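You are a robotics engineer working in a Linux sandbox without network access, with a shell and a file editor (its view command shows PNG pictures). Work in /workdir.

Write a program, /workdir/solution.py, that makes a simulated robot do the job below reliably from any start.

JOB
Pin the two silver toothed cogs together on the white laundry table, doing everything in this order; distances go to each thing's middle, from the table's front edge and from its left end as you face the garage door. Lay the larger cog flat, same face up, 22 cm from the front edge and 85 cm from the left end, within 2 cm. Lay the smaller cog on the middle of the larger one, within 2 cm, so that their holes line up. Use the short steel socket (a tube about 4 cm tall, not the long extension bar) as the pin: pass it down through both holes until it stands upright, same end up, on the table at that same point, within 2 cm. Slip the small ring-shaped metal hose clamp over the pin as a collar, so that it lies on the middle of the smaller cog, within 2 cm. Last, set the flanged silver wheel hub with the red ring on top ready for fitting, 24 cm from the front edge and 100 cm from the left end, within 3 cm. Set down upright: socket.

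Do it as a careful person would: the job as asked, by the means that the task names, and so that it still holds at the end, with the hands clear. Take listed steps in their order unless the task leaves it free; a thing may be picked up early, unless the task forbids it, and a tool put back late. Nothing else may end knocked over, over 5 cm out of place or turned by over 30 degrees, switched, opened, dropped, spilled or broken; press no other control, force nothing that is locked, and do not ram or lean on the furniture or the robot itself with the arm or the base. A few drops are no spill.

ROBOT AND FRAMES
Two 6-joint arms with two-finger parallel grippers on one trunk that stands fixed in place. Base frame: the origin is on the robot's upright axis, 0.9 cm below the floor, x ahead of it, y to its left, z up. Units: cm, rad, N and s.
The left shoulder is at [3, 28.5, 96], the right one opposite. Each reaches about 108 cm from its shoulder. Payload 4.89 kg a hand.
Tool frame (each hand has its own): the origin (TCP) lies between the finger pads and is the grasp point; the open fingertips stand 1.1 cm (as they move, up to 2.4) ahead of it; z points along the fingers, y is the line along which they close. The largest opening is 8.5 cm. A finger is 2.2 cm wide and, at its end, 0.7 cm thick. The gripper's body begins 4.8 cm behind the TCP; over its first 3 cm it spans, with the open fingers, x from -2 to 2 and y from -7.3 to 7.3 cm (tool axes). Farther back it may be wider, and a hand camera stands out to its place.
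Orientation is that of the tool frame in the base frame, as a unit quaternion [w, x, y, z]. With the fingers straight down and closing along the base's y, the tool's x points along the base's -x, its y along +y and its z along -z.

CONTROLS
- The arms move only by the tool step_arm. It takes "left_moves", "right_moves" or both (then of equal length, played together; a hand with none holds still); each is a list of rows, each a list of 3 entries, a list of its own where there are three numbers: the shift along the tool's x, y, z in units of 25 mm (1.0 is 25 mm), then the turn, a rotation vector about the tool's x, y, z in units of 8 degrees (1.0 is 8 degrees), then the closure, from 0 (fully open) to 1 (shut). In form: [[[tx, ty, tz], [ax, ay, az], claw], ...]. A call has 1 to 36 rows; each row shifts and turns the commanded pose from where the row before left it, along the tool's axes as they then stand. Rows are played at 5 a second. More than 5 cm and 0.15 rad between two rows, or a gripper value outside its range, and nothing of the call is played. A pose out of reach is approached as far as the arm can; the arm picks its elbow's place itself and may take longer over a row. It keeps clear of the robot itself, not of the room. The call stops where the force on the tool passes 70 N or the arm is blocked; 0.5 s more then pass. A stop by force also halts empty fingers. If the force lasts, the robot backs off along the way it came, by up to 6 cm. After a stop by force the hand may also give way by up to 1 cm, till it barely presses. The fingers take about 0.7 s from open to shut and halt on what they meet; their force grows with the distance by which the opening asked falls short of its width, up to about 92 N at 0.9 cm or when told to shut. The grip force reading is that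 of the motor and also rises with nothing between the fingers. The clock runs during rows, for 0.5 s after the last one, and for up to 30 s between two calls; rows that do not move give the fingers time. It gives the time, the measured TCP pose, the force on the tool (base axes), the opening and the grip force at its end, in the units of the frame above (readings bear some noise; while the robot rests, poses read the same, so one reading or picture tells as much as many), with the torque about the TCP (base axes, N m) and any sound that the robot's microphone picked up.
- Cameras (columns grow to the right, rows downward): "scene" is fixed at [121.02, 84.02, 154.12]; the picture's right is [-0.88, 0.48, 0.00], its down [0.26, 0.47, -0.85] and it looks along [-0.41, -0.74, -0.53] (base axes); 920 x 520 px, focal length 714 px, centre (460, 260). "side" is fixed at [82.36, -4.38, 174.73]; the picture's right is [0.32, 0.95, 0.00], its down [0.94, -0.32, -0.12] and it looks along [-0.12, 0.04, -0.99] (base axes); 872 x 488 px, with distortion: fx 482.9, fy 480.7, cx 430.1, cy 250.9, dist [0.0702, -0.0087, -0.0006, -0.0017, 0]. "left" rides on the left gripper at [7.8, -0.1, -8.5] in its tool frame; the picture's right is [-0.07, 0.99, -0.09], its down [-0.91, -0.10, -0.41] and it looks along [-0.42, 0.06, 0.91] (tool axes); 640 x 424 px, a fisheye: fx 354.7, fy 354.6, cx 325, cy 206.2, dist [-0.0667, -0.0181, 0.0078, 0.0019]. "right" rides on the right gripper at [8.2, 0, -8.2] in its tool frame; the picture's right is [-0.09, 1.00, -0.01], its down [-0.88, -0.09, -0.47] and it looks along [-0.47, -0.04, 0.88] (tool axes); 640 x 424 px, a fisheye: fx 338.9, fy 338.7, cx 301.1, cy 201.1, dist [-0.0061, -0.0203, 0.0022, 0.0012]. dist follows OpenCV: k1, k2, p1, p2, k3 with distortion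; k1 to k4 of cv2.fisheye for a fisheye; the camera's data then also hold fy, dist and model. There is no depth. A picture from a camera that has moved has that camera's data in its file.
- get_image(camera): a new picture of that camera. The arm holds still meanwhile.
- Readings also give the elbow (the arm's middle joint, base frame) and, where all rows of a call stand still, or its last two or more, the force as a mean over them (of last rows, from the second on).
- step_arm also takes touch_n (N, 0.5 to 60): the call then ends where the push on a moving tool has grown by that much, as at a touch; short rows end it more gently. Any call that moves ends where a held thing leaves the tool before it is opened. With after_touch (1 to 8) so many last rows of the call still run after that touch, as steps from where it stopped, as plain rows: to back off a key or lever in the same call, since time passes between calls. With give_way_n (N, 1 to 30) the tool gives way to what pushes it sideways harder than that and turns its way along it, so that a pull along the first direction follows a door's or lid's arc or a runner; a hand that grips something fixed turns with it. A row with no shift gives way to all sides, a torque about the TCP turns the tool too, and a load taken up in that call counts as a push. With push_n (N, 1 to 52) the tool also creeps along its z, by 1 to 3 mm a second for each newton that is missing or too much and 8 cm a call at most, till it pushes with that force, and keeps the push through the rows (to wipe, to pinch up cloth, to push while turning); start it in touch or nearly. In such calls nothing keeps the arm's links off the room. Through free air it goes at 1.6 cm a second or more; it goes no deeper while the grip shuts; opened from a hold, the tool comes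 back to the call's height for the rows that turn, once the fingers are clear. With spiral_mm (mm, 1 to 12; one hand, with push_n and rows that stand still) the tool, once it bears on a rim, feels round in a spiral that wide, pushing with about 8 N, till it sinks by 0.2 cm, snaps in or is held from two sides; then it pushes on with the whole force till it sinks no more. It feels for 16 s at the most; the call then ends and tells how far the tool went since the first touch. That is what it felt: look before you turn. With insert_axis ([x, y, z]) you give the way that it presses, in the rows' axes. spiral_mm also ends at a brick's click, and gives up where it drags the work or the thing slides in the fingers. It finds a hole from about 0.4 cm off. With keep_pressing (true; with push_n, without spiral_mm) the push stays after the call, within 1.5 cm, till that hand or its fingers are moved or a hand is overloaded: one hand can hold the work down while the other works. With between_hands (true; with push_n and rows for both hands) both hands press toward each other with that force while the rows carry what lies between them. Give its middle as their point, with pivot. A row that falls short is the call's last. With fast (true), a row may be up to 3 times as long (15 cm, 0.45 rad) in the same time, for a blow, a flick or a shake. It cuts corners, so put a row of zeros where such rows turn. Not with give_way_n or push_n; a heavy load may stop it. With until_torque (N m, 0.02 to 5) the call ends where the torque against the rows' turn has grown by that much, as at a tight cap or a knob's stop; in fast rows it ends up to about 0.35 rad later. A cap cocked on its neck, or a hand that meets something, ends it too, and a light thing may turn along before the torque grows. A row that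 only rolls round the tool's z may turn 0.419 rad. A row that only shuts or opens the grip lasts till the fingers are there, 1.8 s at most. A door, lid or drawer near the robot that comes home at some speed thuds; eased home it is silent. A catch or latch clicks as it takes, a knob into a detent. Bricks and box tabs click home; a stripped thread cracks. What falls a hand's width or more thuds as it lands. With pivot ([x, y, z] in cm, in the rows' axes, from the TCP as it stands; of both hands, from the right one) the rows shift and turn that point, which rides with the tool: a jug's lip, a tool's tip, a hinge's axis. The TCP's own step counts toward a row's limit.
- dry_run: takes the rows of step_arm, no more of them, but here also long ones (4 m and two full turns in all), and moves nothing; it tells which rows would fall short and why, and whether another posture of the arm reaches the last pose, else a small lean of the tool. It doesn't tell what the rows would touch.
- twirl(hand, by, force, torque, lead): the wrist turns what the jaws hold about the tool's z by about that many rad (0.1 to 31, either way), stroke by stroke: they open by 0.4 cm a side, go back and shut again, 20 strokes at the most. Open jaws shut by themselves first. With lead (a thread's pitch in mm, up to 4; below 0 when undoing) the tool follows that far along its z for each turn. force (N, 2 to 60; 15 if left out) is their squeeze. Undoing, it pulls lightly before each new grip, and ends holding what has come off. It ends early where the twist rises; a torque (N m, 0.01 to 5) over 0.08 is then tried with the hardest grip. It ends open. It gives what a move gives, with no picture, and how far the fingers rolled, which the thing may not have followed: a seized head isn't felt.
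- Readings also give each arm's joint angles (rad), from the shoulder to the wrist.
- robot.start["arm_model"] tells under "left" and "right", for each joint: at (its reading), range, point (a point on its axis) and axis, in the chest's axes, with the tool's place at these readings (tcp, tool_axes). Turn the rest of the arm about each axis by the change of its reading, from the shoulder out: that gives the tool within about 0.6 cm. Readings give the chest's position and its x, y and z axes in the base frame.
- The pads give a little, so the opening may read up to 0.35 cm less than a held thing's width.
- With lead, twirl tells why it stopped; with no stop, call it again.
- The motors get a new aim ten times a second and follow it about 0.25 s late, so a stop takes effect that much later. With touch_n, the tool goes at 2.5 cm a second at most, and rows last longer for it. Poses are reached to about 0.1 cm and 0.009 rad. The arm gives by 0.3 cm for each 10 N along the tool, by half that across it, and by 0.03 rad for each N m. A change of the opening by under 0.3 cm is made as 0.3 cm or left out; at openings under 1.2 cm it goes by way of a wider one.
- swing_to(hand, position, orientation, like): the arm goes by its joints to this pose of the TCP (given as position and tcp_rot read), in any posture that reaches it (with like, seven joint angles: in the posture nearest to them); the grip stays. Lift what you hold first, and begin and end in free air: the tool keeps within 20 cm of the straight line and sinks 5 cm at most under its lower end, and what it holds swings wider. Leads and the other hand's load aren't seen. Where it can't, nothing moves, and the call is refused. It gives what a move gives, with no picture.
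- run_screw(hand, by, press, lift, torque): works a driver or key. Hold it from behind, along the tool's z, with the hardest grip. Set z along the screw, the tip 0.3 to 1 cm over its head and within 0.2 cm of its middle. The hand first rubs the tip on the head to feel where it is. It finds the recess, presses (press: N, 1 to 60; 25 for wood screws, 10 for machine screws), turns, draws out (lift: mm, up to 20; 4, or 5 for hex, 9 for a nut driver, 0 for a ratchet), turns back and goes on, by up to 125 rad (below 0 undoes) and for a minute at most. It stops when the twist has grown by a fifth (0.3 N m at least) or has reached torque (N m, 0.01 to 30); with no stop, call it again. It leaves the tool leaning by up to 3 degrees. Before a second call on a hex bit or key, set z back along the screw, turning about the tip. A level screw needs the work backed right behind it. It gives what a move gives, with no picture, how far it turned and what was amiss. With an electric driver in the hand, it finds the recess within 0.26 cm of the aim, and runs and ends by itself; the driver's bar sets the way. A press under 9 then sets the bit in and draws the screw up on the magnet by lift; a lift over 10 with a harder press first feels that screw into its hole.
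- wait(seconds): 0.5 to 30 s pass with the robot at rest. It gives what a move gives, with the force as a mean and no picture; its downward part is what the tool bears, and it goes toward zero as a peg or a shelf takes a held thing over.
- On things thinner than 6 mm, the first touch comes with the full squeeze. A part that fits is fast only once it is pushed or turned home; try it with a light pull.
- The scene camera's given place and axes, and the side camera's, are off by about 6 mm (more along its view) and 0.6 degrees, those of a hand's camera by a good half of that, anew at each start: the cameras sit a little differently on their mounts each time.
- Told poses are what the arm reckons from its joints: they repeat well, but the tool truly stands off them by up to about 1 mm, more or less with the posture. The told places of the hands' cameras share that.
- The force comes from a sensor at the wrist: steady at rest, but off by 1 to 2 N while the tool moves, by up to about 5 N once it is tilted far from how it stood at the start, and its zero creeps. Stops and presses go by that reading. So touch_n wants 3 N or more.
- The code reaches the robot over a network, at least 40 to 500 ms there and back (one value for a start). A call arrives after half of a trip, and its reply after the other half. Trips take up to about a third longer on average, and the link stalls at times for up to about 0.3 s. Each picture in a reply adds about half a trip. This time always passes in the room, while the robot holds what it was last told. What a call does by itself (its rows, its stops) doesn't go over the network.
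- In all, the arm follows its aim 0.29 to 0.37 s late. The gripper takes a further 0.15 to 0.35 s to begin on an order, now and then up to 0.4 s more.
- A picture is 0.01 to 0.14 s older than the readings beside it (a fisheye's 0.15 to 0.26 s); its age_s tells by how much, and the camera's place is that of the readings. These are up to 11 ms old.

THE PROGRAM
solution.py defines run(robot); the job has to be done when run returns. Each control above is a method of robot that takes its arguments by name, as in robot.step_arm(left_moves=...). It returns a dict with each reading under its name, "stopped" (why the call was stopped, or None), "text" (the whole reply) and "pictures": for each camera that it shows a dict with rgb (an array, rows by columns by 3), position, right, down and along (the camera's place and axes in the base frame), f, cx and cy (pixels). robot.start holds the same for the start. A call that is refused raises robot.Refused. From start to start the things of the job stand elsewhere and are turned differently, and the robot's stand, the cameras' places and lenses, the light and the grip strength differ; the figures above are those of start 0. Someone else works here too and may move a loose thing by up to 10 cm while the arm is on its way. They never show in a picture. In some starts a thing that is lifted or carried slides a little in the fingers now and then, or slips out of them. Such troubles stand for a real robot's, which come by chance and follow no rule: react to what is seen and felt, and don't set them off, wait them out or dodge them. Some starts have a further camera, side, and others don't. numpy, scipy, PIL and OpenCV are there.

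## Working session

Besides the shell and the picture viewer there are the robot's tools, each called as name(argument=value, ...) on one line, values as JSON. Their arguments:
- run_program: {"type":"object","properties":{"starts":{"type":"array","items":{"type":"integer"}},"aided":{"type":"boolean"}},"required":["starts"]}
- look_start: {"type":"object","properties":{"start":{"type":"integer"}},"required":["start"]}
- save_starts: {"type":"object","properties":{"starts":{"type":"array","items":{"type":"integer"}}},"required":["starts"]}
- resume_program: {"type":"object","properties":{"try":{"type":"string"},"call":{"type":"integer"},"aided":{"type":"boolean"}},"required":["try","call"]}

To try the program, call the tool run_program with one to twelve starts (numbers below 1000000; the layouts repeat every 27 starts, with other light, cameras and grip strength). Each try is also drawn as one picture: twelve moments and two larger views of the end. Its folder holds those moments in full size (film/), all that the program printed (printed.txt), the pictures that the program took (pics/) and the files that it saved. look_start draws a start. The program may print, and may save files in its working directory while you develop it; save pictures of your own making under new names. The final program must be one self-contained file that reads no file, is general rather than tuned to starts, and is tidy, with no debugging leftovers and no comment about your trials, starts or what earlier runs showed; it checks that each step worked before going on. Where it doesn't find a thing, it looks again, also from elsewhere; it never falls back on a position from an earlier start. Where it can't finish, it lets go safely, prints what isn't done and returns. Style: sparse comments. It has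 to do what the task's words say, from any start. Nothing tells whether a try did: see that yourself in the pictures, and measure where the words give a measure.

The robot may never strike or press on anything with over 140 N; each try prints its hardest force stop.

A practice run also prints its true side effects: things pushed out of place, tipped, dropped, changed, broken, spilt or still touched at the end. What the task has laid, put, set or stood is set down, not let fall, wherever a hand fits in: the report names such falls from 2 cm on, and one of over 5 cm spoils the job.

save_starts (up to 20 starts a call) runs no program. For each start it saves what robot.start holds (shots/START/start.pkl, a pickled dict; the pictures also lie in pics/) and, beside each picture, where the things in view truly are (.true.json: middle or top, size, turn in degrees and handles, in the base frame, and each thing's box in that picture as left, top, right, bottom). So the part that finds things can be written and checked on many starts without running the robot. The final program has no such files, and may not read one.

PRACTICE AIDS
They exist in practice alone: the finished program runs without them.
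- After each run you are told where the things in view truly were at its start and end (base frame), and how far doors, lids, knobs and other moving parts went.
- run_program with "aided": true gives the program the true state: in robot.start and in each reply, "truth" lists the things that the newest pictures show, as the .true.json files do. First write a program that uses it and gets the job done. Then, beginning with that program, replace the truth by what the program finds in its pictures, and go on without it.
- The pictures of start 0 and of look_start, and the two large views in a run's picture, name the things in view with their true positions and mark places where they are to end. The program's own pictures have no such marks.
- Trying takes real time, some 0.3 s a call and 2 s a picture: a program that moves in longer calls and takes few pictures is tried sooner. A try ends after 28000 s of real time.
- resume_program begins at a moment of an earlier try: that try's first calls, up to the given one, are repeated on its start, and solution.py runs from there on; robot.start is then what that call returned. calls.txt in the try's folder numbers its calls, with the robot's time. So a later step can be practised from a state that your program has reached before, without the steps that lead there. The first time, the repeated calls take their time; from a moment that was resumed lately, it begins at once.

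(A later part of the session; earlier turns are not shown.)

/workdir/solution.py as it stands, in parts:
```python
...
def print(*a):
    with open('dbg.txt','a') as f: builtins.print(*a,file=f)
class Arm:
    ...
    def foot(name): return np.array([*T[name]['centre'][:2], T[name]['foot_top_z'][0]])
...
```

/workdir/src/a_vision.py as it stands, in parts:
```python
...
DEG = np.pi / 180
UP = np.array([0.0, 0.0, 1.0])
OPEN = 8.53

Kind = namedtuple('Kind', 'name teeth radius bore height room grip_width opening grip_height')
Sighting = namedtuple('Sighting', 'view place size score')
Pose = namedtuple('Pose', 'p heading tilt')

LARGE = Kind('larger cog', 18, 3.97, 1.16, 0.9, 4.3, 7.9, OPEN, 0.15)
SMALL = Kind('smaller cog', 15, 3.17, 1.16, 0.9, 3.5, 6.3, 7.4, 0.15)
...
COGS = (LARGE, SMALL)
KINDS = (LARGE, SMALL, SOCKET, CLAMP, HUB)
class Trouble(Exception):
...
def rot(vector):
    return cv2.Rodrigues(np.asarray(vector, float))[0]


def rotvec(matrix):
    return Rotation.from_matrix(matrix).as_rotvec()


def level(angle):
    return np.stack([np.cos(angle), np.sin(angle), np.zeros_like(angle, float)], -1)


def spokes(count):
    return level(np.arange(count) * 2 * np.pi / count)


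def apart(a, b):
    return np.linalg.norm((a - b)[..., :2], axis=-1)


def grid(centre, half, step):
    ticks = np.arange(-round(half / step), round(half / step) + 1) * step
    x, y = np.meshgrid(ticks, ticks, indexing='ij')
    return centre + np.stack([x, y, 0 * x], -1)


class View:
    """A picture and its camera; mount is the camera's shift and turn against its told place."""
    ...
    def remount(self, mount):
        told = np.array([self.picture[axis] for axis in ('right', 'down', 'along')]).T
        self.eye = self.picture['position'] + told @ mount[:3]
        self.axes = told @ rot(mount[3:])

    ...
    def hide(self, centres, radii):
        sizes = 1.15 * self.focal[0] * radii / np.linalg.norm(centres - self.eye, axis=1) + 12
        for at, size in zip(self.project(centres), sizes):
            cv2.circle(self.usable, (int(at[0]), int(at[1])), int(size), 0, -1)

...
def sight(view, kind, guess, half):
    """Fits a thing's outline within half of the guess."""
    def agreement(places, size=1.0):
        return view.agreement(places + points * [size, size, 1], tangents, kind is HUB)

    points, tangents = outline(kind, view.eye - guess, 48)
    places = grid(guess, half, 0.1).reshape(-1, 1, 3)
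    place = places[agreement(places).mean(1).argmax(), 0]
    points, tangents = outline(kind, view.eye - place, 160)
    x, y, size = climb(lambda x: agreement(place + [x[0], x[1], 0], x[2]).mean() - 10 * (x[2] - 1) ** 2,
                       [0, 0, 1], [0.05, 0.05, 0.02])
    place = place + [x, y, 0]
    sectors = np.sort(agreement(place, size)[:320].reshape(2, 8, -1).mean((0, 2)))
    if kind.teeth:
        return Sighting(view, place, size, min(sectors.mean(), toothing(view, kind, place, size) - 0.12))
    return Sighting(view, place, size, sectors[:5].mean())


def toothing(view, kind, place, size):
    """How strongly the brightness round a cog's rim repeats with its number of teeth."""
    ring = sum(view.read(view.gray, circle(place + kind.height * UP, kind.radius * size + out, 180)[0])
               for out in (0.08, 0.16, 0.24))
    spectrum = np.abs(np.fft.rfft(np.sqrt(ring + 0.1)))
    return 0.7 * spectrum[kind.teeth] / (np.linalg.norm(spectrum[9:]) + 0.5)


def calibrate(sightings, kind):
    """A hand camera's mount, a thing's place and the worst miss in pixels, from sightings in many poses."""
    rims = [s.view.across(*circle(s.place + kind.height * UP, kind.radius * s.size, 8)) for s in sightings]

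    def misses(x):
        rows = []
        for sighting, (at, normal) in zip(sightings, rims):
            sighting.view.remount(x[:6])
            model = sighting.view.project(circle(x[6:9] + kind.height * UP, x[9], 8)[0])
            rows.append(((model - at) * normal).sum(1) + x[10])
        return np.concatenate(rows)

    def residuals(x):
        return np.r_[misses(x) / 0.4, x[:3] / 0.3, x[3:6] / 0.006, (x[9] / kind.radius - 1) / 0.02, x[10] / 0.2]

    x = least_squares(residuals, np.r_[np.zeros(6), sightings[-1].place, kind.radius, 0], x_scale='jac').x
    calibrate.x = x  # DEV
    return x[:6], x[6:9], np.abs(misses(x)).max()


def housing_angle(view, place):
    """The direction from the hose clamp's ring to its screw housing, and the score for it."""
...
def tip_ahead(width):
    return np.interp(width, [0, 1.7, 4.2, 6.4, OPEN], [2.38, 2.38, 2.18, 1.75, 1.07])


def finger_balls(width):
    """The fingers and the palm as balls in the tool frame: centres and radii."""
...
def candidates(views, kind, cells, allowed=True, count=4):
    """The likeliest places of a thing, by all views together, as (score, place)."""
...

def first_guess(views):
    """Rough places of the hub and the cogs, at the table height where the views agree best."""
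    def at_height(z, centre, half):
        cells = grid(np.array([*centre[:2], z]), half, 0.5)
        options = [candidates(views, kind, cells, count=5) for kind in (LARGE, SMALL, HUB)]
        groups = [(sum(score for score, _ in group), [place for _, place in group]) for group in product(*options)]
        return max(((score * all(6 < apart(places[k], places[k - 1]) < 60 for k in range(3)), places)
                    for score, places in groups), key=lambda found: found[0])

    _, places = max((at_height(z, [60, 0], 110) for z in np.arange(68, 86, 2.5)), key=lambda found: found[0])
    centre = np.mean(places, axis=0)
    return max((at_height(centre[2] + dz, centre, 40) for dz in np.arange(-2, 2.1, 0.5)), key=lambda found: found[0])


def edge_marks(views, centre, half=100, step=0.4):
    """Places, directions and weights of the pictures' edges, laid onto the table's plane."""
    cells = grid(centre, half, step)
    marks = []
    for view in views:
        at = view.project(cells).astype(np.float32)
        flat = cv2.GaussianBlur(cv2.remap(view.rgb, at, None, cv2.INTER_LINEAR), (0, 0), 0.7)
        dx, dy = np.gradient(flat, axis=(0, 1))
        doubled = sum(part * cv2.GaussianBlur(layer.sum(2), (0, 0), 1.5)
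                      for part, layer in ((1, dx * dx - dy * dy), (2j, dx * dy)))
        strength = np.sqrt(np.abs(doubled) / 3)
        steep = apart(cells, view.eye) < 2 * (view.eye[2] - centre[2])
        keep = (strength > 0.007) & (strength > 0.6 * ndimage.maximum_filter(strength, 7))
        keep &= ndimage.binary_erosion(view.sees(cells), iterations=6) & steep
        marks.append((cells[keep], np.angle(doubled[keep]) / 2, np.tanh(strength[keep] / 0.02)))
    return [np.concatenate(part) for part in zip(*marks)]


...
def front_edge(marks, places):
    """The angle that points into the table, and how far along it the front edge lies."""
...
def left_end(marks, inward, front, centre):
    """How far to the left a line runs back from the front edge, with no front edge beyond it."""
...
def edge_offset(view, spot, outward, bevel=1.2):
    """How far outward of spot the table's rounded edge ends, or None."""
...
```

```bash
cd /workdir && python3 - <<'E'
s=open('src/a_vision.py').read()
s=s.replace("""    if kind.teeth:
        return Sighting(view, place, size, min(sectors.mean(), toothing(view, kind, place, size) - 0.12))
""","")
s=s.replace("def toothing(view, kind, place, size):","def toothing(sighting, kind):").replace('''its number of teeth."""
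''','''its number of teeth."""
    view, place, size, _ = sighting
''')
s=s.replace('''    """Fits a thing's outline within half of the guess."""''','''    """Fits a thing's outline in a square round the guess; the score counts the weaker parts of its top."""''')
open('src/a_vision.py','w').write(s)
E
cat > src/b_arm.py <<'E'
def attitude(heading, tilt):
    """Fingers down, the camera on the side of the heading, the fingertips swung that way by the tilt."""
    return rot(heading * UP) @ rot([0, -tilt, 0]) @ np.diag([1.0, -1, -1])


class Arm:
    def __init__(self, robot, side):
        self.robot, self.side = robot, side
        self.sign = 1 if side == 'right' else -1
        model = robot.start['arm_model'][side]
        chest = np.array(robot.start['chest position'])
        self.points, self.axes, self.at = model['point'] + chest, np.array(model['axis']), np.array(model['at'])
        self.tcp, self.tool = model['tcp'] + chest, np.array(model['tool_axes']).T
        self.shoulder = self.points[0]
        self.claw, self.mount = 0.0, np.zeros(6)
        self.read(robot.start)
        self.aim = self.p, self.R
        self.eye = self.R.T @ (robot.start['pictures'][side]['position'] - self.p)

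    def read(self, reply):
        self.p = np.array(reply[self.side + '_position'])
        self.R = Rotation.from_quat(np.roll(reply[self.side + '_tcp_rot'], -1)).as_matrix()
        self.width = reply[self.side + '_grip_width']

    def bearing(self, p):
        return np.arctan2(p[..., 1] - self.shoulder[1], p[..., 0] - self.shoulder[0])

    def twist(self, p, heading):
        """The heading against the line out from the shoulder, counted within the wrist's range."""
        return (self.sign * (heading - self.bearing(p)) + 10 * DEG) % (2 * np.pi) - 10 * DEG

    def heading(self, p, twist):
        return self.bearing(p) + self.sign * twist

    def forward(self, joints):
        R, shift, axes, points = np.eye(3), np.zeros(3), [], []
        for axis, point, turn in zip(self.axes, self.points, joints - self.at):
            axes.append(R @ axis)
            points.append(R @ point + shift)
            step = rot(axis * turn)
            shift, R = shift + R @ (point - step @ point), R @ step
        p, axes = R @ self.tcp + shift, np.array(axes)
        return p, R @ self.tool, np.vstack([np.cross(axes, p - points).T, 30 * axes.T])

    def reaches(self, pose):
        p, heading, tilt = pose
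        joints = np.array([self.sign * self.bearing(p) - 0.17, 0.7, 0, 1.2, 1.9, 1.57, 2.97 - self.twist(p, heading)])
        for _ in range(25):
            at, R, jacobian = self.forward(joints)
            miss = np.r_[p - at, 30 * rotvec(attitude(heading, tilt) @ R.T)]
            if np.linalg.norm(miss) < 0.05:
                return 0.3 < joints[3] < 2.4 and 0.4 < joints[5] < 2.7 and abs(joints[6]) < 2.93
            step = jacobian.T @ np.linalg.solve(jacobian @ jacobian.T + 0.5 * np.eye(6), miss)
            joints += step * min(1, 0.4 / np.abs(step).max())
            joints[3] = max(joints[3], 0.1)
        return False

    def play(self, rows, **options):
        reply = self.robot.step_arm(**{self.side + '_moves': [[*row, self.claw] for row in rows]}, **options)
        self.read(reply)
        if reply['stopped']:
            self.aim = self.p, self.R
        return reply['stopped']

    def waypoints(self, poses, pace):
        p, R = self.aim
        last = Pose(p, np.arctan2(R[0, 1], -R[1, 1]), np.arctan2(R[2, 0], -R[2, 2]))
        path = [self.aim]
        for pose in poses:
            start, end = (np.r_[q.p, self.twist(q.p, q.heading), q.tilt] for q in (last, pose))
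            turn = np.hypot(self.heading(pose.p, end[3]) - self.heading(last.p, start[3]), pose.tilt - last.tilt)
            count = int(max(np.linalg.norm(pose.p - last.p) / pace, turn / 0.11)) + 1
            path += [(x[:3], attitude(self.heading(x, x[3]), x[4])) for x in np.linspace(start, end, count + 1)[1:]]
            last = pose
        return path

    def move(self, *poses, pace=3.5, **options):
        """Goes through the poses at pace cm a row; gives the reason if it was stopped or fell short."""
        for _ in range(2):
            path = self.waypoints(poses, pace)
            rows = [((A.T @ (b - a) / 2.5).tolist(), (rotvec(A.T @ B) / (8 * DEG)).tolist())
                    for (a, A), (b, B) in zip(path, path[1:])] + [STILL] * 2
            for k in range(0, len(rows), 36):
                if stopped := self.play(rows[k:k + 36], **options):
                    return stopped
            p, R = path[-1]
            if np.linalg.norm(self.p - p) < 0.3:
                # Rows add to the commanded pose, which the readings tell only with some scatter.
                self.aim = p + 0.3 * (self.p - p), rot(0.3 * rotvec(self.R @ R.T)) @ R
                return None
            note('SHORT', self.p - p)  # DEV
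            self.aim, poses = (self.p, self.R), poses[-1:]
        return 'fell short'

    def move_to_height(self, z, **options):
        p, R = self.aim
        return self.move(Pose(np.r_[p[:2], z], np.arctan2(R[0, 1], -R[1, 1]), np.arctan2(R[2, 0], -R[2, 2])), **options)

    def grip(self, width):
        claw = float(np.clip(1 - width / OPEN, 0, 1))
        if claw != self.claw:
            self.claw = claw
            self.play([STILL] * 2)

    def view(self, picture):
        view = View(picture, self.mount)
        centres, radii = finger_balls(self.width)
        view.hide(self.p + centres @ self.R.T, radii)
        return view

    def look(self):
        return self.view(self.robot.get_image(camera=self.side)['pictures'][self.side])

    def vantage(self, spot, height, twist, tilt):
        """A pose with the camera over the spot, or as near to that as the arm reaches."""
        for back, lean in product(range(0, 80, 3), (0, 8, 16, 24)):
            eye = spot + height * UP - back * level(self.bearing(spot))
            heading = self.heading(spot, twist * DEG)
            leant = (tilt + lean * np.cos(twist * DEG)) * DEG + 0.5 * np.arctan2(back, height) * np.cos(twist * DEG)
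            pose = Pose(eye - attitude(heading, leant) @ self.eye, heading, leant)
            if leant < 60 * DEG and self.reaches(pose):
                return pose
        raise Trouble('a place to look from is out of reach')

    def look_down(self, spot, height, twist=15, tilt=24):
        self.move(self.vantage(spot, height, twist, tilt))
        return self.look()

    def park(self):
        p = self.shoulder + 50 * level(-self.sign * 25 * DEG) + 22 * UP
        self.move(Pose(p, self.heading(p, 170 * DEG), 0))
E
cat > src/c_job.py <<'E'
class Grip:
    """A way to hold a thing: the hand's tilt and widths, and where the thing's foot is from the TCP."""

    def __init__(self, kind, tilt, aside=0.0):
        self.kind, self.tilt = kind, tilt
        self.width, self.opening = kind.grip_width + 2 * abs(aside), kind.opening + 2 * abs(aside)
        tips = np.array([1.3 * np.sin(tilt), aside, kind.grip_height + 1.1 * np.sin(tilt)])
        self.foot = attitude(0, tilt)[:, 2] * tip_ahead(self.width) - tips

    def pose(self, place, heading):
        return Pose(place - rot(heading * UP) @ self.foot, heading, self.tilt)

    def place(self, arm):
        return arm.p + arm.R @ attitude(0, self.tilt).T @ self.foot

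    def balls(self, width):
        """The hand's balls from the thing's foot, at heading 0."""
        centres, radii = finger_balls(width)
        return centres @ attitude(0, self.tilt).T - self.foot, radii


class Job:
    def __init__(self, robot):
        self.robot = robot
        self.left, self.right = Arm(robot, 'left'), Arm(robot, 'right')
        self.arm = self.right
        self.places, self.laid = {}, set()
        self.z = self.goal = self.hub_goal = self.inward = self.leftward = self.overview = None

    def on_table(self, spot):
        return np.r_[spot[:2], self.z]

    def depth(self, spots):
        return (spots - self.goal) @ self.inward + GOAL[0]

    def survey(self):
        arms = {arm.side: arm for arm in (self.left, self.right)}
        views = [arms[name].view(picture) if name in arms else View(picture)
                 for name, picture in self.robot.start['pictures'].items()]
        for bearing in (0, 40, -15, None):
            if close := self.approach(views):
                return self.measure_table(close)
            if bearing is None:
                raise Trouble('the cogs were not found')
            for arm in arms.values():
                self.arm.park()
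                self.arm = arm
                views.append(arm.look_down(self.on_table(arm.shoulder + 65 * level(-arm.sign * bearing * DEG)), 55))

    def approach(self, views):
        """Brings the nearer arm over the cogs and calibrates its camera there; gives its high views."""
        score, places = first_guess(views)
        note('first', score, *places)  # DEV
        centre = (places[0] + places[1]) / 2
        self.z = centre[2]
        self.arm, idle = sorted((self.left, self.right), key=lambda arm: apart(arm.shoulder, np.mean(places, axis=0)))
        idle.park()
        across = level(self.arm.bearing(centre) + np.pi / 2)
        close = [self.arm.look_down(centre + side * across, 48, tilt=18) for side in (-14, 14)]
        score, places = first_guess(close + [view for view in views if not view.fisheye])
        note('second', score, *places)  # DEV
        if not self.calibrate_camera(places[0]):
            return None
        for view in close:
            view.remount(self.arm.mount)
        return close

    def calibrate_camera(self, place):
        arm, sightings = self.arm, []
        across = level(arm.bearing(place) + np.pi / 2)
        for side, height, twist, tilt in ((0, 36, 15, 24), (10, 25, 15, 24), (0, 23, 15, 44), (-10, 23, 15, 24),
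                                          (0, 22, 15, 5), (0, 22, 105, 12), (0, 22, 195, 10), (0, 36, 195, 15)):
            seen = sight(arm.look_down(place + side * across, height, twist, tilt), LARGE, place, 3)
            note('cal', seen.place, seen.size, seen.score, toothing(seen, LARGE))  # DEV
            if seen.score > 0.15 and (sightings or convincing(seen, LARGE)):
                sightings.append(seen)
                mount, place, miss = calibrate(sightings, LARGE)
            elif not sightings:
                return False
        note('calibrated', mount[:3], mount[3:] / DEG, miss, calibrate.x[9:], err=(LARGE, place))  # DEV
        if len(sightings) < 6 or miss > 3:
            return False
        arm.mount, self.z, self.places[LARGE] = mount, place[2], place
        return True

    def measure_table(self, views):
        cog = self.places[LARGE]
        votes, angle, front = front_edge(edge_marks(views, cog, 70), cog[None])
        note('front', votes, angle / DEG, front)  # DEV
        self.inward, self.leftward = level(angle), level(angle + np.pi / 2)

        def spot(depth, leftward):
            return self.on_table((front + depth) * self.inward + leftward * self.leftward)

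        views = []
        for beyond in (70, 95, 50):
            middle = spot(18, cog @ self.leftward + beyond)
            views.append(self.left.look_down(middle, 48, 170, 10))
            votes, end = left_end(edge_marks(views, middle, 70), angle, front, cog)
            note('left end', votes, end)  # DEV
            if votes > 8:
                break
        if votes < 4:
            raise Trouble("the table's left end was not found")
        # Seen with the wrist turned either way, most of the error in the camera's mount cancels.
        views = [self.left.look_down(spot(14, end), 38, twist, tilt) for twist, tilt in ((195, 15), (15, 20))]
        end += mean_edge_offset(views, spot(14, end), angle + np.pi / 2)
        if self.arm is self.right:
            self.left.park()
        edge = spot(0, end - GOAL[1])
        front -= mean_edge_offset([self.arm.look_down(edge, 36)], edge, angle + np.pi)
        self.goal, self.hub_goal = (spot(depth, end - along) for depth, along in (GOAL, HUB_GOAL))
        note('goal', self.goal, self.hub_goal, goal=self.goal)  # DEV

    def resting(self, kind, spot):
        """The place of a thing at this spot: on the table, or on the cogs that lie there."""
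        place = self.on_table(spot)
        for cog in COGS[:KINDS.index(kind)]:
            if cog in self.places and (0.35 if kind is SOCKET else 0) <= apart(spot, self.places[cog]) < cog.radius:
                place[2] = self.places[cog][2] + cog.height
        return place

    def recognise(self, view, kind, guess):
        for half in (0.6, 3.5):
            seen = sight(view, kind, guess, half)
            if kind not in self.laid:
                seen = sight(view, kind, self.resting(kind, seen.place), 0.4)
            note('  seen', kind.name, half, seen.size, seen.score, toothing(seen, kind), err=(kind, seen.place))  # DEV
            if convincing(seen, kind):
                return seen
        return None

    def inspect(self, kind, guess, heights=(CLOSE,)):
        """Looks at a thing from straight above and notes its place."""
        for height in (*heights, CLOSE):
            seen = self.recognise(self.arm.look_down(self.on_table(guess), height), kind, guess)
            if not seen:
                return None
            shift, guess = apart(seen.place, guess), seen.place
            if height == CLOSE and shift < 1.5:
                break
        self.places[kind] = seen.place
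        return seen

    def locate(self, kind):
        if kind in self.places and (seen := self.inspect(kind, self.places[kind])):
            return seen
        self.places.pop(kind, None)
        self.laid.discard(kind)
        cells = grid(self.goal, 55, 0.25)
        allowed = (np.abs(self.depth(cells) - 28) < 28) & (np.abs((cells - self.goal) @ self.leftward) < 42)
        for depths, sides, twist in (((-6, 16), (0,), 15), ((4,), (-18, 18), 15), ((-6, 16), (0,), 150)):
            views = [self.arm.look_down(self.goal + depth * self.inward + side * self.leftward, HIGH, twist)
                     for depth, side in product(depths, sides)]
            for guess in likely_places(views, kind, cells, allowed):
                if seen := self.inspect(kind, guess, (34, CLOSE)):
                    return seen
        raise Trouble(f'the {kind.name} was not found')

    def review(self):
        """Checks from high up that everything is where it was, and seeks what is not."""
        self.overview = view = self.arm.look_down(self.goal + 3 * self.inward, HIGH)
        for kind in (SOCKET, CLAMP, HUB) if self.done(CLAMP) else KINDS:
            if kind not in self.places:
                self.locate(kind)
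                continue
            seen = sight(view, kind, self.places[kind], 0.5)
            note('  review', kind.name, seen.score, err=(kind, seen.place))  # DEV
            if seen.score < 0.1:
                self.locate(kind)

    def target(self, kind):
        if kind in (LARGE, HUB):
            return self.goal if kind is LARGE else self.hub_goal
        if kind is SMALL:
            return self.places[LARGE] + LARGE.height * UP
        if kind is SOCKET:
            return self.on_table((self.places[LARGE] + self.places[SMALL]) / 2)
        return self.places[SOCKET] + (LARGE.height + SMALL.height) * UP

    def done(self, kind):
        if kind not in self.laid:
            return False
        built_on = not self.laid.isdisjoint(KINDS[KINDS.index(kind) + 1:])
        return apart(self.places[kind], self.target(kind)) < (1.4 if built_on else kind.tolerance)

    def grips(self, kind, view):
        place = self.places[kind]
        if kind is CLAMP:
            housing = housing_angle(view, place)[0]
            sides = [(housing + turn * DEG, 0) for turn in (-15, 0, 15, 165, 180, 195)]
            sides += [(housing - 90 * DEG, 0.42), (housing + 90 * DEG, -0.42)]
        else:
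            sides = [(self.arm.heading(place, twist), 0) for twist in TWISTS]
        return [(Grip(kind, tilt, aside), heading) for tilt in np.arange(0, 61, 5) * DEG for heading, aside in sides]

    def crowding(self, grip, place, heading):
        """By how much the opened hand comes too near to the other things."""
        centres, radii = grip.balls(grip.opening)
        centres = place + centres @ rot(heading * UP).T
        gaps = [np.maximum(apart(centres, at) - other.room - 0.8, centres[:, 2] - at[2] - other.height) - radii
                for other, at in self.places.items() if other is not grip.kind]
        return max(0, -np.min(gaps))

    def workable(self, grip, place, heading):
        lift = self.z + CLEAR - place[2] - grip.kind.grip_height
        return all(self.arm.reaches(grip.pose(place + up * UP, heading)) for up in (lift, 0))

    def plan(self, kind, view, target):
        """The handiest grip, with the headings for taking the thing and for setting it down."""
        arm, place = self.arm, self.places[kind]

        def taking_cost(option):
            grip, heading = option
            pose = grip.pose(place, heading)
            R = attitude(heading, grip.tilt)
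            tips = np.array([place + R @ [x, y * (grip.opening / 2 + 0.7), 0] for x in (-1, 0, 1) for y in (-1, 1)])
            camera = grid(self.on_table(pose.p + R @ arm.eye) + 3 * level(heading), 2, 1)
            beside = view.clutter(camera) * (apart(camera, place) > kind.room + 3)
            return (abs(grip.tilt - (0 if kind.flat else 15 * DEG)) / (20 * DEG) + arm.twist(place, heading) / 5
                    + 5 * self.crowding(grip, place, heading) + kind.flat * view.clutter(tips).mean()
                    + 1.5 * beside.mean() + 0.7 * (grip.width - kind.grip_width))

        for grip, heading in sorted(self.grips(kind, view), key=taking_cost):
            if self.workable(grip, place, heading):
                costs = [5 * self.crowding(grip, target, arm.heading(target, twist))
                         + abs(twist - arm.twist(place, heading)) / 5 for twist in TWISTS]
                for twist in TWISTS[np.argsort(costs)]:
                    if self.workable(grip, target, arm.heading(target, twist)):
                        note('plan', kind.name, grip.tilt / DEG, arm.twist(place, heading) / DEG, twist / DEG, grip.width, taking_cost((grip, heading)))  # DEV
                        return grip, heading, arm.heading(target, twist)
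        raise Trouble(f'the {kind.name} or its place is out of reach')

    def route(self, grip, start, start_heading, end, end_heading):
        """Poses that carry a thing low over the table, round or over what stands in the way."""
        arm, low = self.arm, self.z + 1.7
        centres, radii = grip.balls(grip.width)
        bottoms = np.r_[centres[:, 2] - radii, 0]
        centres, radii = np.vstack([centres, np.zeros(3)]), np.r_[radii, grip.kind.room]
        twists = arm.twist(start, start_heading), arm.twist(end, end_heading)

        def path(via):
            places = np.vstack([np.linspace(a, b, int(apart(a, b) / 1.2) + 1, endpoint=False)
                                for a, b in ((start, via), (via, end))] + [end])
            places[:, 2] = self.z
            headings = arm.heading(places, np.linspace(*twists, len(places)))
            cost = (apart(start, via) + apart(via, end)) * (1 + 0.5 * self.overview.clutter(places).mean())
            balls = places[:, None] + [centres @ rot(heading * UP).T for heading in headings]
            places[:, 2] = low
            for other, at in self.places.items():
                near = (apart(balls, at) < radii + other.room + 0.8) & (other is not grip.kind)
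                places[:, 2] = np.maximum(places[:, 2], (near * (at[2] + other.height + 0.6 - bottoms)).max(1))
            places[:, 2] = ndimage.maximum_filter1d(places[:, 2], 3)
            return cost + 1.5 * (places[:, 2] - low).sum(), places, headings

        vias = grid((start + end) / 2, 16, 2).reshape(-1, 3)
        for _, places, headings in sorted(map(path, vias[self.depth(vias) > 6]), key=lambda found: found[0]):
            poses = [grip.pose(*stop) for stop in zip(places, headings)]
            if all(arm.reaches(pose) for pose in poses[::4]):
                note('route', len(poses), apart(start, end), places[:, 2] - self.z)  # DEV
                return poses
        raise Trouble(f'there is no way to carry the {grip.kind.name}')

    def take(self, grip, heading):
        arm, kind = self.arm, grip.kind
        place = self.places[kind]
        z = grip.pose(place, heading).p[2]
        arm.move(grip.pose(self.on_table(place) + (CLEAR - kind.grip_height) * UP, heading))
        arm.grip(grip.opening)
        if arm.move(grip.pose(place + (kind.height + 1 - kind.grip_height) * UP, heading), pace=0.5, touch_n=8):
            return False
        seen = sight(arm.look(), kind, place, 1)
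        note('  hover', seen.score, seen.place - place, err=(kind, place))  # DEV
        if seen.score < 0.12 or apart(seen.place, place) > 0.7:
            return False
        if kind.flat:
            # The fingertips feel for what the thing lies on, and they advance as they close.
            advance = (tip_ahead(grip.width) - tip_ahead(arm.width)) * np.cos(grip.tilt) + kind.grip_height
            arm.move_to_height(z - advance - 0.4, pace=0.2, touch_n=4)
            felt = arm.p[2] + advance
            note('  felt', felt - z)  # DEV
            if felt > z + 0.6:
                return False
            arm.move_to_height(felt)
        elif arm.move_to_height(z, pace=0.4, touch_n=5):
            return False
        arm.grip(grip.width - 1)
        note('  width', arm.width, err=(kind, grip.place(arm)))  # DEV
        grip.foot[0] += (place - grip.place(arm)) @ level(heading)
        grip.foot[2] = place[2] - arm.p[2]
        return self.holds(grip)

    def holds(self, grip):
        return abs(self.arm.width - grip.width) < 0.45

    def carry(self, grip, *ends):
        return not self.arm.move(*self.route(grip, *ends), pace=1.3) and self.holds(grip)

    def lower(self, grip, target, heading, feel_round):
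        """Lowers the held thing till it touches; true if that is at the target's height."""
        arm = self.arm
        offsets = [np.zeros(3)] * 2 + ([*0.2 * spokes(6), *0.4 * spokes(10)] if feel_round else [])
        for offset in offsets:
            pose = grip.pose(target + offset, heading)
            if offset.any():
                arm.move(pose._replace(p=np.r_[pose.p[:2], arm.p[2]]))
            arm.move(pose._replace(p=pose.p - 0.7 * UP), pace=0.2, touch_n=4)
            above = arm.p[2] - pose.p[2]
            note('  lowered', offset, above, err=(grip.kind, grip.place(arm)))  # DEV
            if above < 0.45 or not self.holds(grip):
                return abs(above) < 0.45 and self.holds(grip)
            arm.move_to_height(arm.p[2] + 0.3)
        return False

    def let_go(self, opening=OPEN):
        arm = self.arm
        arm.grip(opening)
        arm.move_to_height(max(arm.p[2], self.z + CLEAR + tip_ahead(opening)), pace=1.5)
        arm.grip(OPEN)

    def set_down(self):
        self.arm.move_to_height(self.z, pace=0.2, touch_n=4)

    def transfer(self, kind, target):
        """Moves a thing to the target; true if it was set down there."""
        arm = self.arm
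        self.laid.discard(kind)
        view = self.locate(kind).view
        source = self.places[kind]
        grip, heading, end_heading = self.plan(kind, view, target)
        arrived = False
        if self.take(grip, heading):
            if self.carry(grip, source, heading, target, end_heading):
                seen = sight(arm.look(), kind, grip.place(arm), 1.5)
                note('  in hand', seen.score, seen.size, seen.place - grip.place(arm), err=(kind, grip.place(arm)))  # DEV
                arrived = self.lower(grip, target, end_heading, kind in (SOCKET, CLAMP))
                if not arrived and self.holds(grip):
                    self.carry(grip, target, end_heading, source, heading)
            if not arrived and self.holds(grip):
                self.set_down()
            self.places[kind] = target if arrived else self.resting(kind, grip.place(arm))
        self.let_go(grip.opening)
        return arrived

    def free_spot(self, kind):
        spots = grid(self.goal, 28, 2).reshape(-1, 3)
        taken = [(self.goal, LARGE.room), (self.hub_goal, HUB.room)]
        taken += [(at, other.room) for other, at in self.places.items() if other is not kind]
        free = np.all([apart(spots, at) > room + kind.room + 3 for at, room in taken], axis=0)
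        spots = spots[free & (np.abs(self.depth(spots) - 19) < 11)]
        clutter = self.overview.clutter(spots[:, None] + grid(np.zeros(3), kind.room + 2, 1).reshape(-1, 3)).mean(1)
        return spots[np.argmin(apart(spots, self.places[kind]) + 100 * clutter)]

    def assemble(self):
        for _ in range(20):
            self.review()
            waiting = [kind for kind in KINDS if not self.done(kind)]
            if not waiting:
                return
            kind, target = waiting[0], self.target(waiting[0])
            in_the_way = [other for other in KINDS[KINDS.index(kind) + 1:]
                          if apart(self.places[other], target) < other.room + kind.room + 0.5]
            note('STEP', kind.name, [k.name for k in in_the_way])  # DEV
            if in_the_way:
                self.transfer(in_the_way[-1], self.free_spot(in_the_way[-1]))
            elif self.transfer(kind, target):
                self.laid.add(kind)
                view = self.locate(kind).view
                if kind is SMALL and (seen := self.recognise(view, LARGE, self.places[LARGE])):
                    self.places[LARGE] = seen.place
                note('  off', apart(self.places[kind], self.target(kind)))  # DEV
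        raise Trouble('too many attempts failed')


def run(robot):
    job = Job(robot)
    try:
        job.survey()
        job.assemble()
    except (Trouble, robot.Refused) as trouble:
        undone = ', '.join(kind.name for kind in KINDS if not job.done(kind))
        print(f'Stopped, as {trouble}. Not in place: {undone}.')
        if job.arm.claw:
            job.set_down()
            job.let_go()
E
python3 - <<'E'
s=open('/workdir/src/a_vision.py').read()
a=s.index("Kind = namedtuple"); b=s.index("COGS = ")
s=s[:a]+'''Kind = namedtuple('Kind', 'name teeth radius bore height room flat grip_width opening grip_height tolerance')
Sighting = namedtuple('Sighting', 'view place size score')
Pose = namedtuple('Pose', 'p heading tilt')

LARGE = Kind('larger cog', teeth=18, radius=3.97, bore=1.16, height=0.9, room=4.3, flat=True,
             grip_width=7.9, opening=OPEN, grip_height=0.15, tolerance=0.6)
SMALL = Kind('smaller cog', teeth=15, radius=3.17, bore=1.16, height=0.9, room=3.5, flat=True,
             grip_width=6.3, opening=7.4, grip_height=0.15, tolerance=0.22)
SOCKET = Kind('socket', teeth=0, radius=0.82, bore=0.6, height=3.8, room=0.9, flat=False,
              grip_width=1.73, opening=3.5, grip_height=2.15, tolerance=0.6)
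CLAMP = Kind('hose clamp', teeth=0, radius=1.6, bore=1.45, height=1.2, room=2.5, flat=True,
             grip_width=3.3, opening=4.8, grip_height=0.15, tolerance=0.9)
# The hub is known by its red ring, to which radius, bore and height belong.
HUB = Kind('wheel hub', teeth=0, radius=1.45, bore=0.8, height=6.25, room=3.6, flat=False,
           grip_width=5.1, opening=7.5, grip_height=2.4, tolerance=1.2)
'''+s[b:]
s=s.replace("OPEN = 8.53\n","""OPEN = 8.53
STILL = ([0, 0, 0], [0, 0, 0])
TWISTS = np.arange(15, 331, 15) * DEG
GOAL, HUB_GOAL = (22, 85), (24, 100)  # from the table's front edge and left end
CLOSE, HIGH = 21, 46  # camera heights over the table
CLEAR = 7.5  # fingertips this high pass over all the parts
""")
s=s.replace('''def calibrate(''','''def convincing(sighting, kind):
    if kind.teeth:
        return sighting.score > 0.08 and toothing(sighting, kind) > 0.24
    return sighting.score > 0.22


def calibrate(''')
s=s.replace('''    calibrate.x = x  # DEV
    return x[:6], x[6:9], np.abs(misses(x)).max()''','''    calibrate.x = x  # DEV
    worst = np.abs(misses(x)).max()
    misses(start)
    return x[:6], x[6:9], worst''').replace('''    x = least_squares(residuals, np.r_[np.zeros(6), sightings[-1].place, kind.radius, 0], x_scale='jac').x''','''    start = np.r_[np.zeros(6), sightings[-1].place, kind.radius, 0]
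    x = least_squares(residuals, start, x_scale='jac').x''')
s=s.replace('''def first_guess(''','''def likely_places(views, kind, cells, allowed):
    """Up to three places where a thing's outline shows, the clearest first."""
    places = [place for _, place in candidates(views, kind, cells, allowed, 10)]
    scores = [sum(max(sight(view, kind, place, 0.8).score, 0) for view in views) for place in places]
    note('  likely', kind.name, np.array(scores))  # DEV
    return [places[k] for k in np.argsort(scores)[:-4:-1] if scores[k] > 0.1]


def first_guess(''')
s+='''

def mean_edge_offset(views, spot, outward):
    offsets = [offset for view in views if (offset := edge_offset(view, spot, outward)) is not None]
    note('edge offsets', np.array(offsets))  # DEV
    return np.mean(offsets) if offsets else 0.0
'''
open('/workdir/src/a_vision.py','w').write(s)
E
cat > src/z_dev.py <<'E'
import pickle, traceback
np.set_printoptions(precision=2, suppress=True, linewidth=250)
LOG, TRUE = [], {}
TNAME = {LARGE: 'large greasy cog', SMALL: 'small greasy cog', SOCKET: 'ten mm socket', CLAMP: 'hose clamp', HUB: 'wheel hub'}
CALLS = [0]
def true_foot(kind):
    t = TRUE[TNAME[kind]]; p = np.array([*t['centre'][:2], t['foot_top_z'][0]])
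    return p - .42 * level(np.float64(t['yaw'] * DEG)) if kind is CLAMP else p
def note(*a, err=None, goal=None):
    a = [round(float(x), 2) if isinstance(x, (float, np.floating)) else x for x in a]
    if err is not None:
        a += ['ERR', err[1] - true_foot(err[0]), 'tilt', TRUE[TNAME[err[0]]].get('tilt')] if TNAME[err[0]] in TRUE else ['at', err[1]]
    if goal is not None and 'laundry table' in TRUE:
        tb = TRUE['laundry table']; n = level(np.float64((tb['yaw'] + 90) * DEG)); e = goal - (np.array(tb['top']) - 15 * n)
        a += ['GOALERR', np.array([e @ n, e @ np.cross(UP, n), e[2]])]
    with open('dbg.txt', 'a') as f: print(f'{CALLS[0]}/{len(LOG) - 1}', *a, file=f)
class Spy:
    def __init__(self, robot):
        self.robot, self.start, self.Refused = robot, robot.start, robot.Refused
        self.last = robot.start
        self.keep(robot.start)
    def keep(self, r):
        for t in r.get('truth') or []: TRUE[t['name']] = t
        for n, c in (r.get('pictures') or {}).items():
            c = dict(c); c['rgb'] = cv2.imencode('.png', c['rgb'])[1]
            e = dict(tag='', side=n, pic=c, truth=r.get('truth'))
            if n in ('left', 'right'):
                e.update(p=np.array(self.last[n + '_position']), R=Rotation.from_quat(np.roll(self.last[n + '_tcp_rot'], -1)).as_matrix(), width=self.last[n + '_grip_width'])
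            LOG.append(e)
        return r
    def get_image(self, **k):
        CALLS[0] += 1
        return self.keep(self.robot.get_image(**k))
    def step_arm(self, **k):
        CALLS[0] += 1
        self.last = r = self.robot.step_arm(**k)
        if r['stopped'] and 'as much as was asked' not in r['stopped']: note('STOPPED', r['stopped'])
        return self.keep(r)
plain_run = run
def run(robot):
    spy = Spy(robot)
    try: plain_run(spy)
    except Exception: note('CRASH', traceback.format_exc()); raise
    finally:
        note('END', spy.last['time_s'])
        pickle.dump(LOG, open('log.pkl', 'wb'))
E
cat > build.py <<'E'
import sys,os
parts=[open(f'/workdir/src/{n}.py').read().rstrip('\n') for n in ('a_vision','b_arm','c_job')]
s='\n\n\n'.join(parts)+'\n'
if 'final' in sys.argv: s=''.join(l for l in s.splitlines(True) if '# DEV' not in l)
else:
    s+='\n\n'+open('/workdir/src/z_dev.py').read()
    for extra in sys.argv[1:]: s+='\n\n'+open(extra).read()
open('/workdir/solution.py','w').write(s); compile(s,'s','exec'); print(len(s.splitlines()),'lines')
E
python3 build.py; python3 --version; df -h /workdir | tail -1; du -sh runs
```

```text
970 lines
Python 3.13.15
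/dev/vda        252G  2.4G   79G   3% /
725M	runs
```

run_program(starts=[13,6], aided=true)

```text
start 13: the program ran to its end; ended at 414 s after 179 calls; force stops 0; side effects: none; picture: runs/007_start13/film.png
truly, at the start (base frame, cm): large greasy cog middle [79.5, -26.0, 75.6], turned 75.0 degrees; laundry table top [98.9, -12.0, 75.2], turned -87.0 degrees; small greasy cog middle [83.1, -2.9, 75.6], turned 93.0 degrees; ten mm socket middle [91.2, 2.3, 77.1], turned 175.0 degrees; hose clamp middle [72.6, -5.3, 75.8], turned 178.0 degrees; wheel hub middle [95.6, -8.8, 77.8], turned 170.0 degrees; face cloth middle [76.6, 26.9, 75.5], its own corners [[89.8, 11.1, 75.5], [92.4, 39.1, 75.5], [64.2, 42.2, 75.5], [61.5, 14.2, 75.5]], 100% lying open
truly, at the end (base frame, cm): large greasy cog middle [84.0, -14.7, 75.6], turned 82.0 degrees; laundry table top [98.9, -12.0, 75.2], turned -87.0 degrees; small greasy cog middle [83.9, -14.7, 76.5], turned 86.0 degrees; ten mm socket middle [83.9, -14.8, 77.1], turned 167.0 degrees; hose clamp middle [83.5, -14.7, 77.6], turned 169.0 degrees; wheel hub middle [86.9, -29.6, 77.8], turned 162.0 degrees; hub bearing middle [86.9, -29.6, 80.9], slid to 0.0 (shut 0.0, open 1.1); pet bowl middle [69.1, 60.2, 77.9], turned 54.0 degrees
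truly, parts that move: hub bearing slides from 0 (shut) to 11 (open) mm: 0 at the start, 0 to 0 on the way, 0 at the end; kitchen scale tare button slides from 0 (shut) to 2 (open) mm: -0 at the start, -0 to -0 on the way, -0 at the end; clothespin jaw turns from 0 (shut) to 15 (open) degrees: -0 at the start, -0 to -0 on the way, -0 at the end; clothespin jaw turns from 0 (shut) to 15 (open) degrees: -0 at the start, -0 to -0 on the way, -0 at the end; clothespin jaw turns from 0 (shut) to 15 (open) degrees: -0 at the start, -0 to -0 on the way, -0 at the end; clothespin jaw turns from 0 (shut) to 15 (open) degrees: -0 at the start, -0 to -0 on the way, -0 at the end

start 6: the program ran to its end; ended at 126 s after 56 calls; force stops 0; side effects: none; picture: runs/007_start6/film.png
truly, at the start (base frame, cm): large greasy cog middle [74.2, 52.7, 77.0], turned 69.0 degrees; laundry table top [74.5, 62.9, 76.6], turned -41.0 degrees; small greasy cog middle [57.5, 60.8, 77.0], turned -47.0 degrees; ten mm socket middle [71.4, 76.2, 78.5], turned -61.0 degrees; hose clamp middle [40.5, 50.8, 77.2], turned -19.0 degrees; wheel hub middle [90.1, 66.6, 79.2], turned 61.0 degrees; face cloth middle [31.0, 74.0, 76.9], its own corners [[51.6, 72.4, 76.9], [33.2, 93.8, 76.9], [11.4, 75.7, 76.9], [29.7, 54.3, 76.9]], 100% lying open
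truly, at the end (base frame, cm): large greasy cog middle [74.2, 52.7, 77.0], turned 69.0 degrees; laundry table top [74.5, 62.9, 76.6], turned -41.0 degrees; small greasy cog middle [57.5, 60.8, 77.0], turned -47.0 degrees; ten mm socket middle [71.4, 76.2, 78.5], turned -61.0 degrees; hose clamp middle [40.5, 50.8, 77.2], turned -19.0 degrees; wheel hub middle [90.1, 66.6, 79.2], turned 61.0 degrees; face cloth middle [31.0, 74.0, 76.9], its own corners [[51.6, 72.4, 76.9], [33.2, 93.8, 76.9], [11.4, 75.7, 76.9], [29.7, 54.3, 76.9]], 100% lying open
truly, parts that move: hub bearing slides from 0 (shut) to 11 (open) mm: 0 at the start, 0 to 0 on the way, 0 at the end; clothespin jaw turns from 0 (shut) to 15 (open) degrees: -0 at the start, -0 to -0 on the way, -0 at the end; clothespin jaw turns from 0 (shut) to 15 (open) degrees: -0 at the start, -0 to -0 on the way, -0 at the end; clothespin jaw turns from 0 (shut) to 15 (open) degrees: -0 at the start, -0 to -0 on the way, -0 at the end; clothespin jaw turns from 0 (shut) to 15 (open) degrees: -0 at the start, -0 to -0 on the way, -0 at the end
Stopped, as row 11 steps farther than a row can; nothing moved. Not in place: larger cog, smaller cog, socket, hose clamp, wheel hub.
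```

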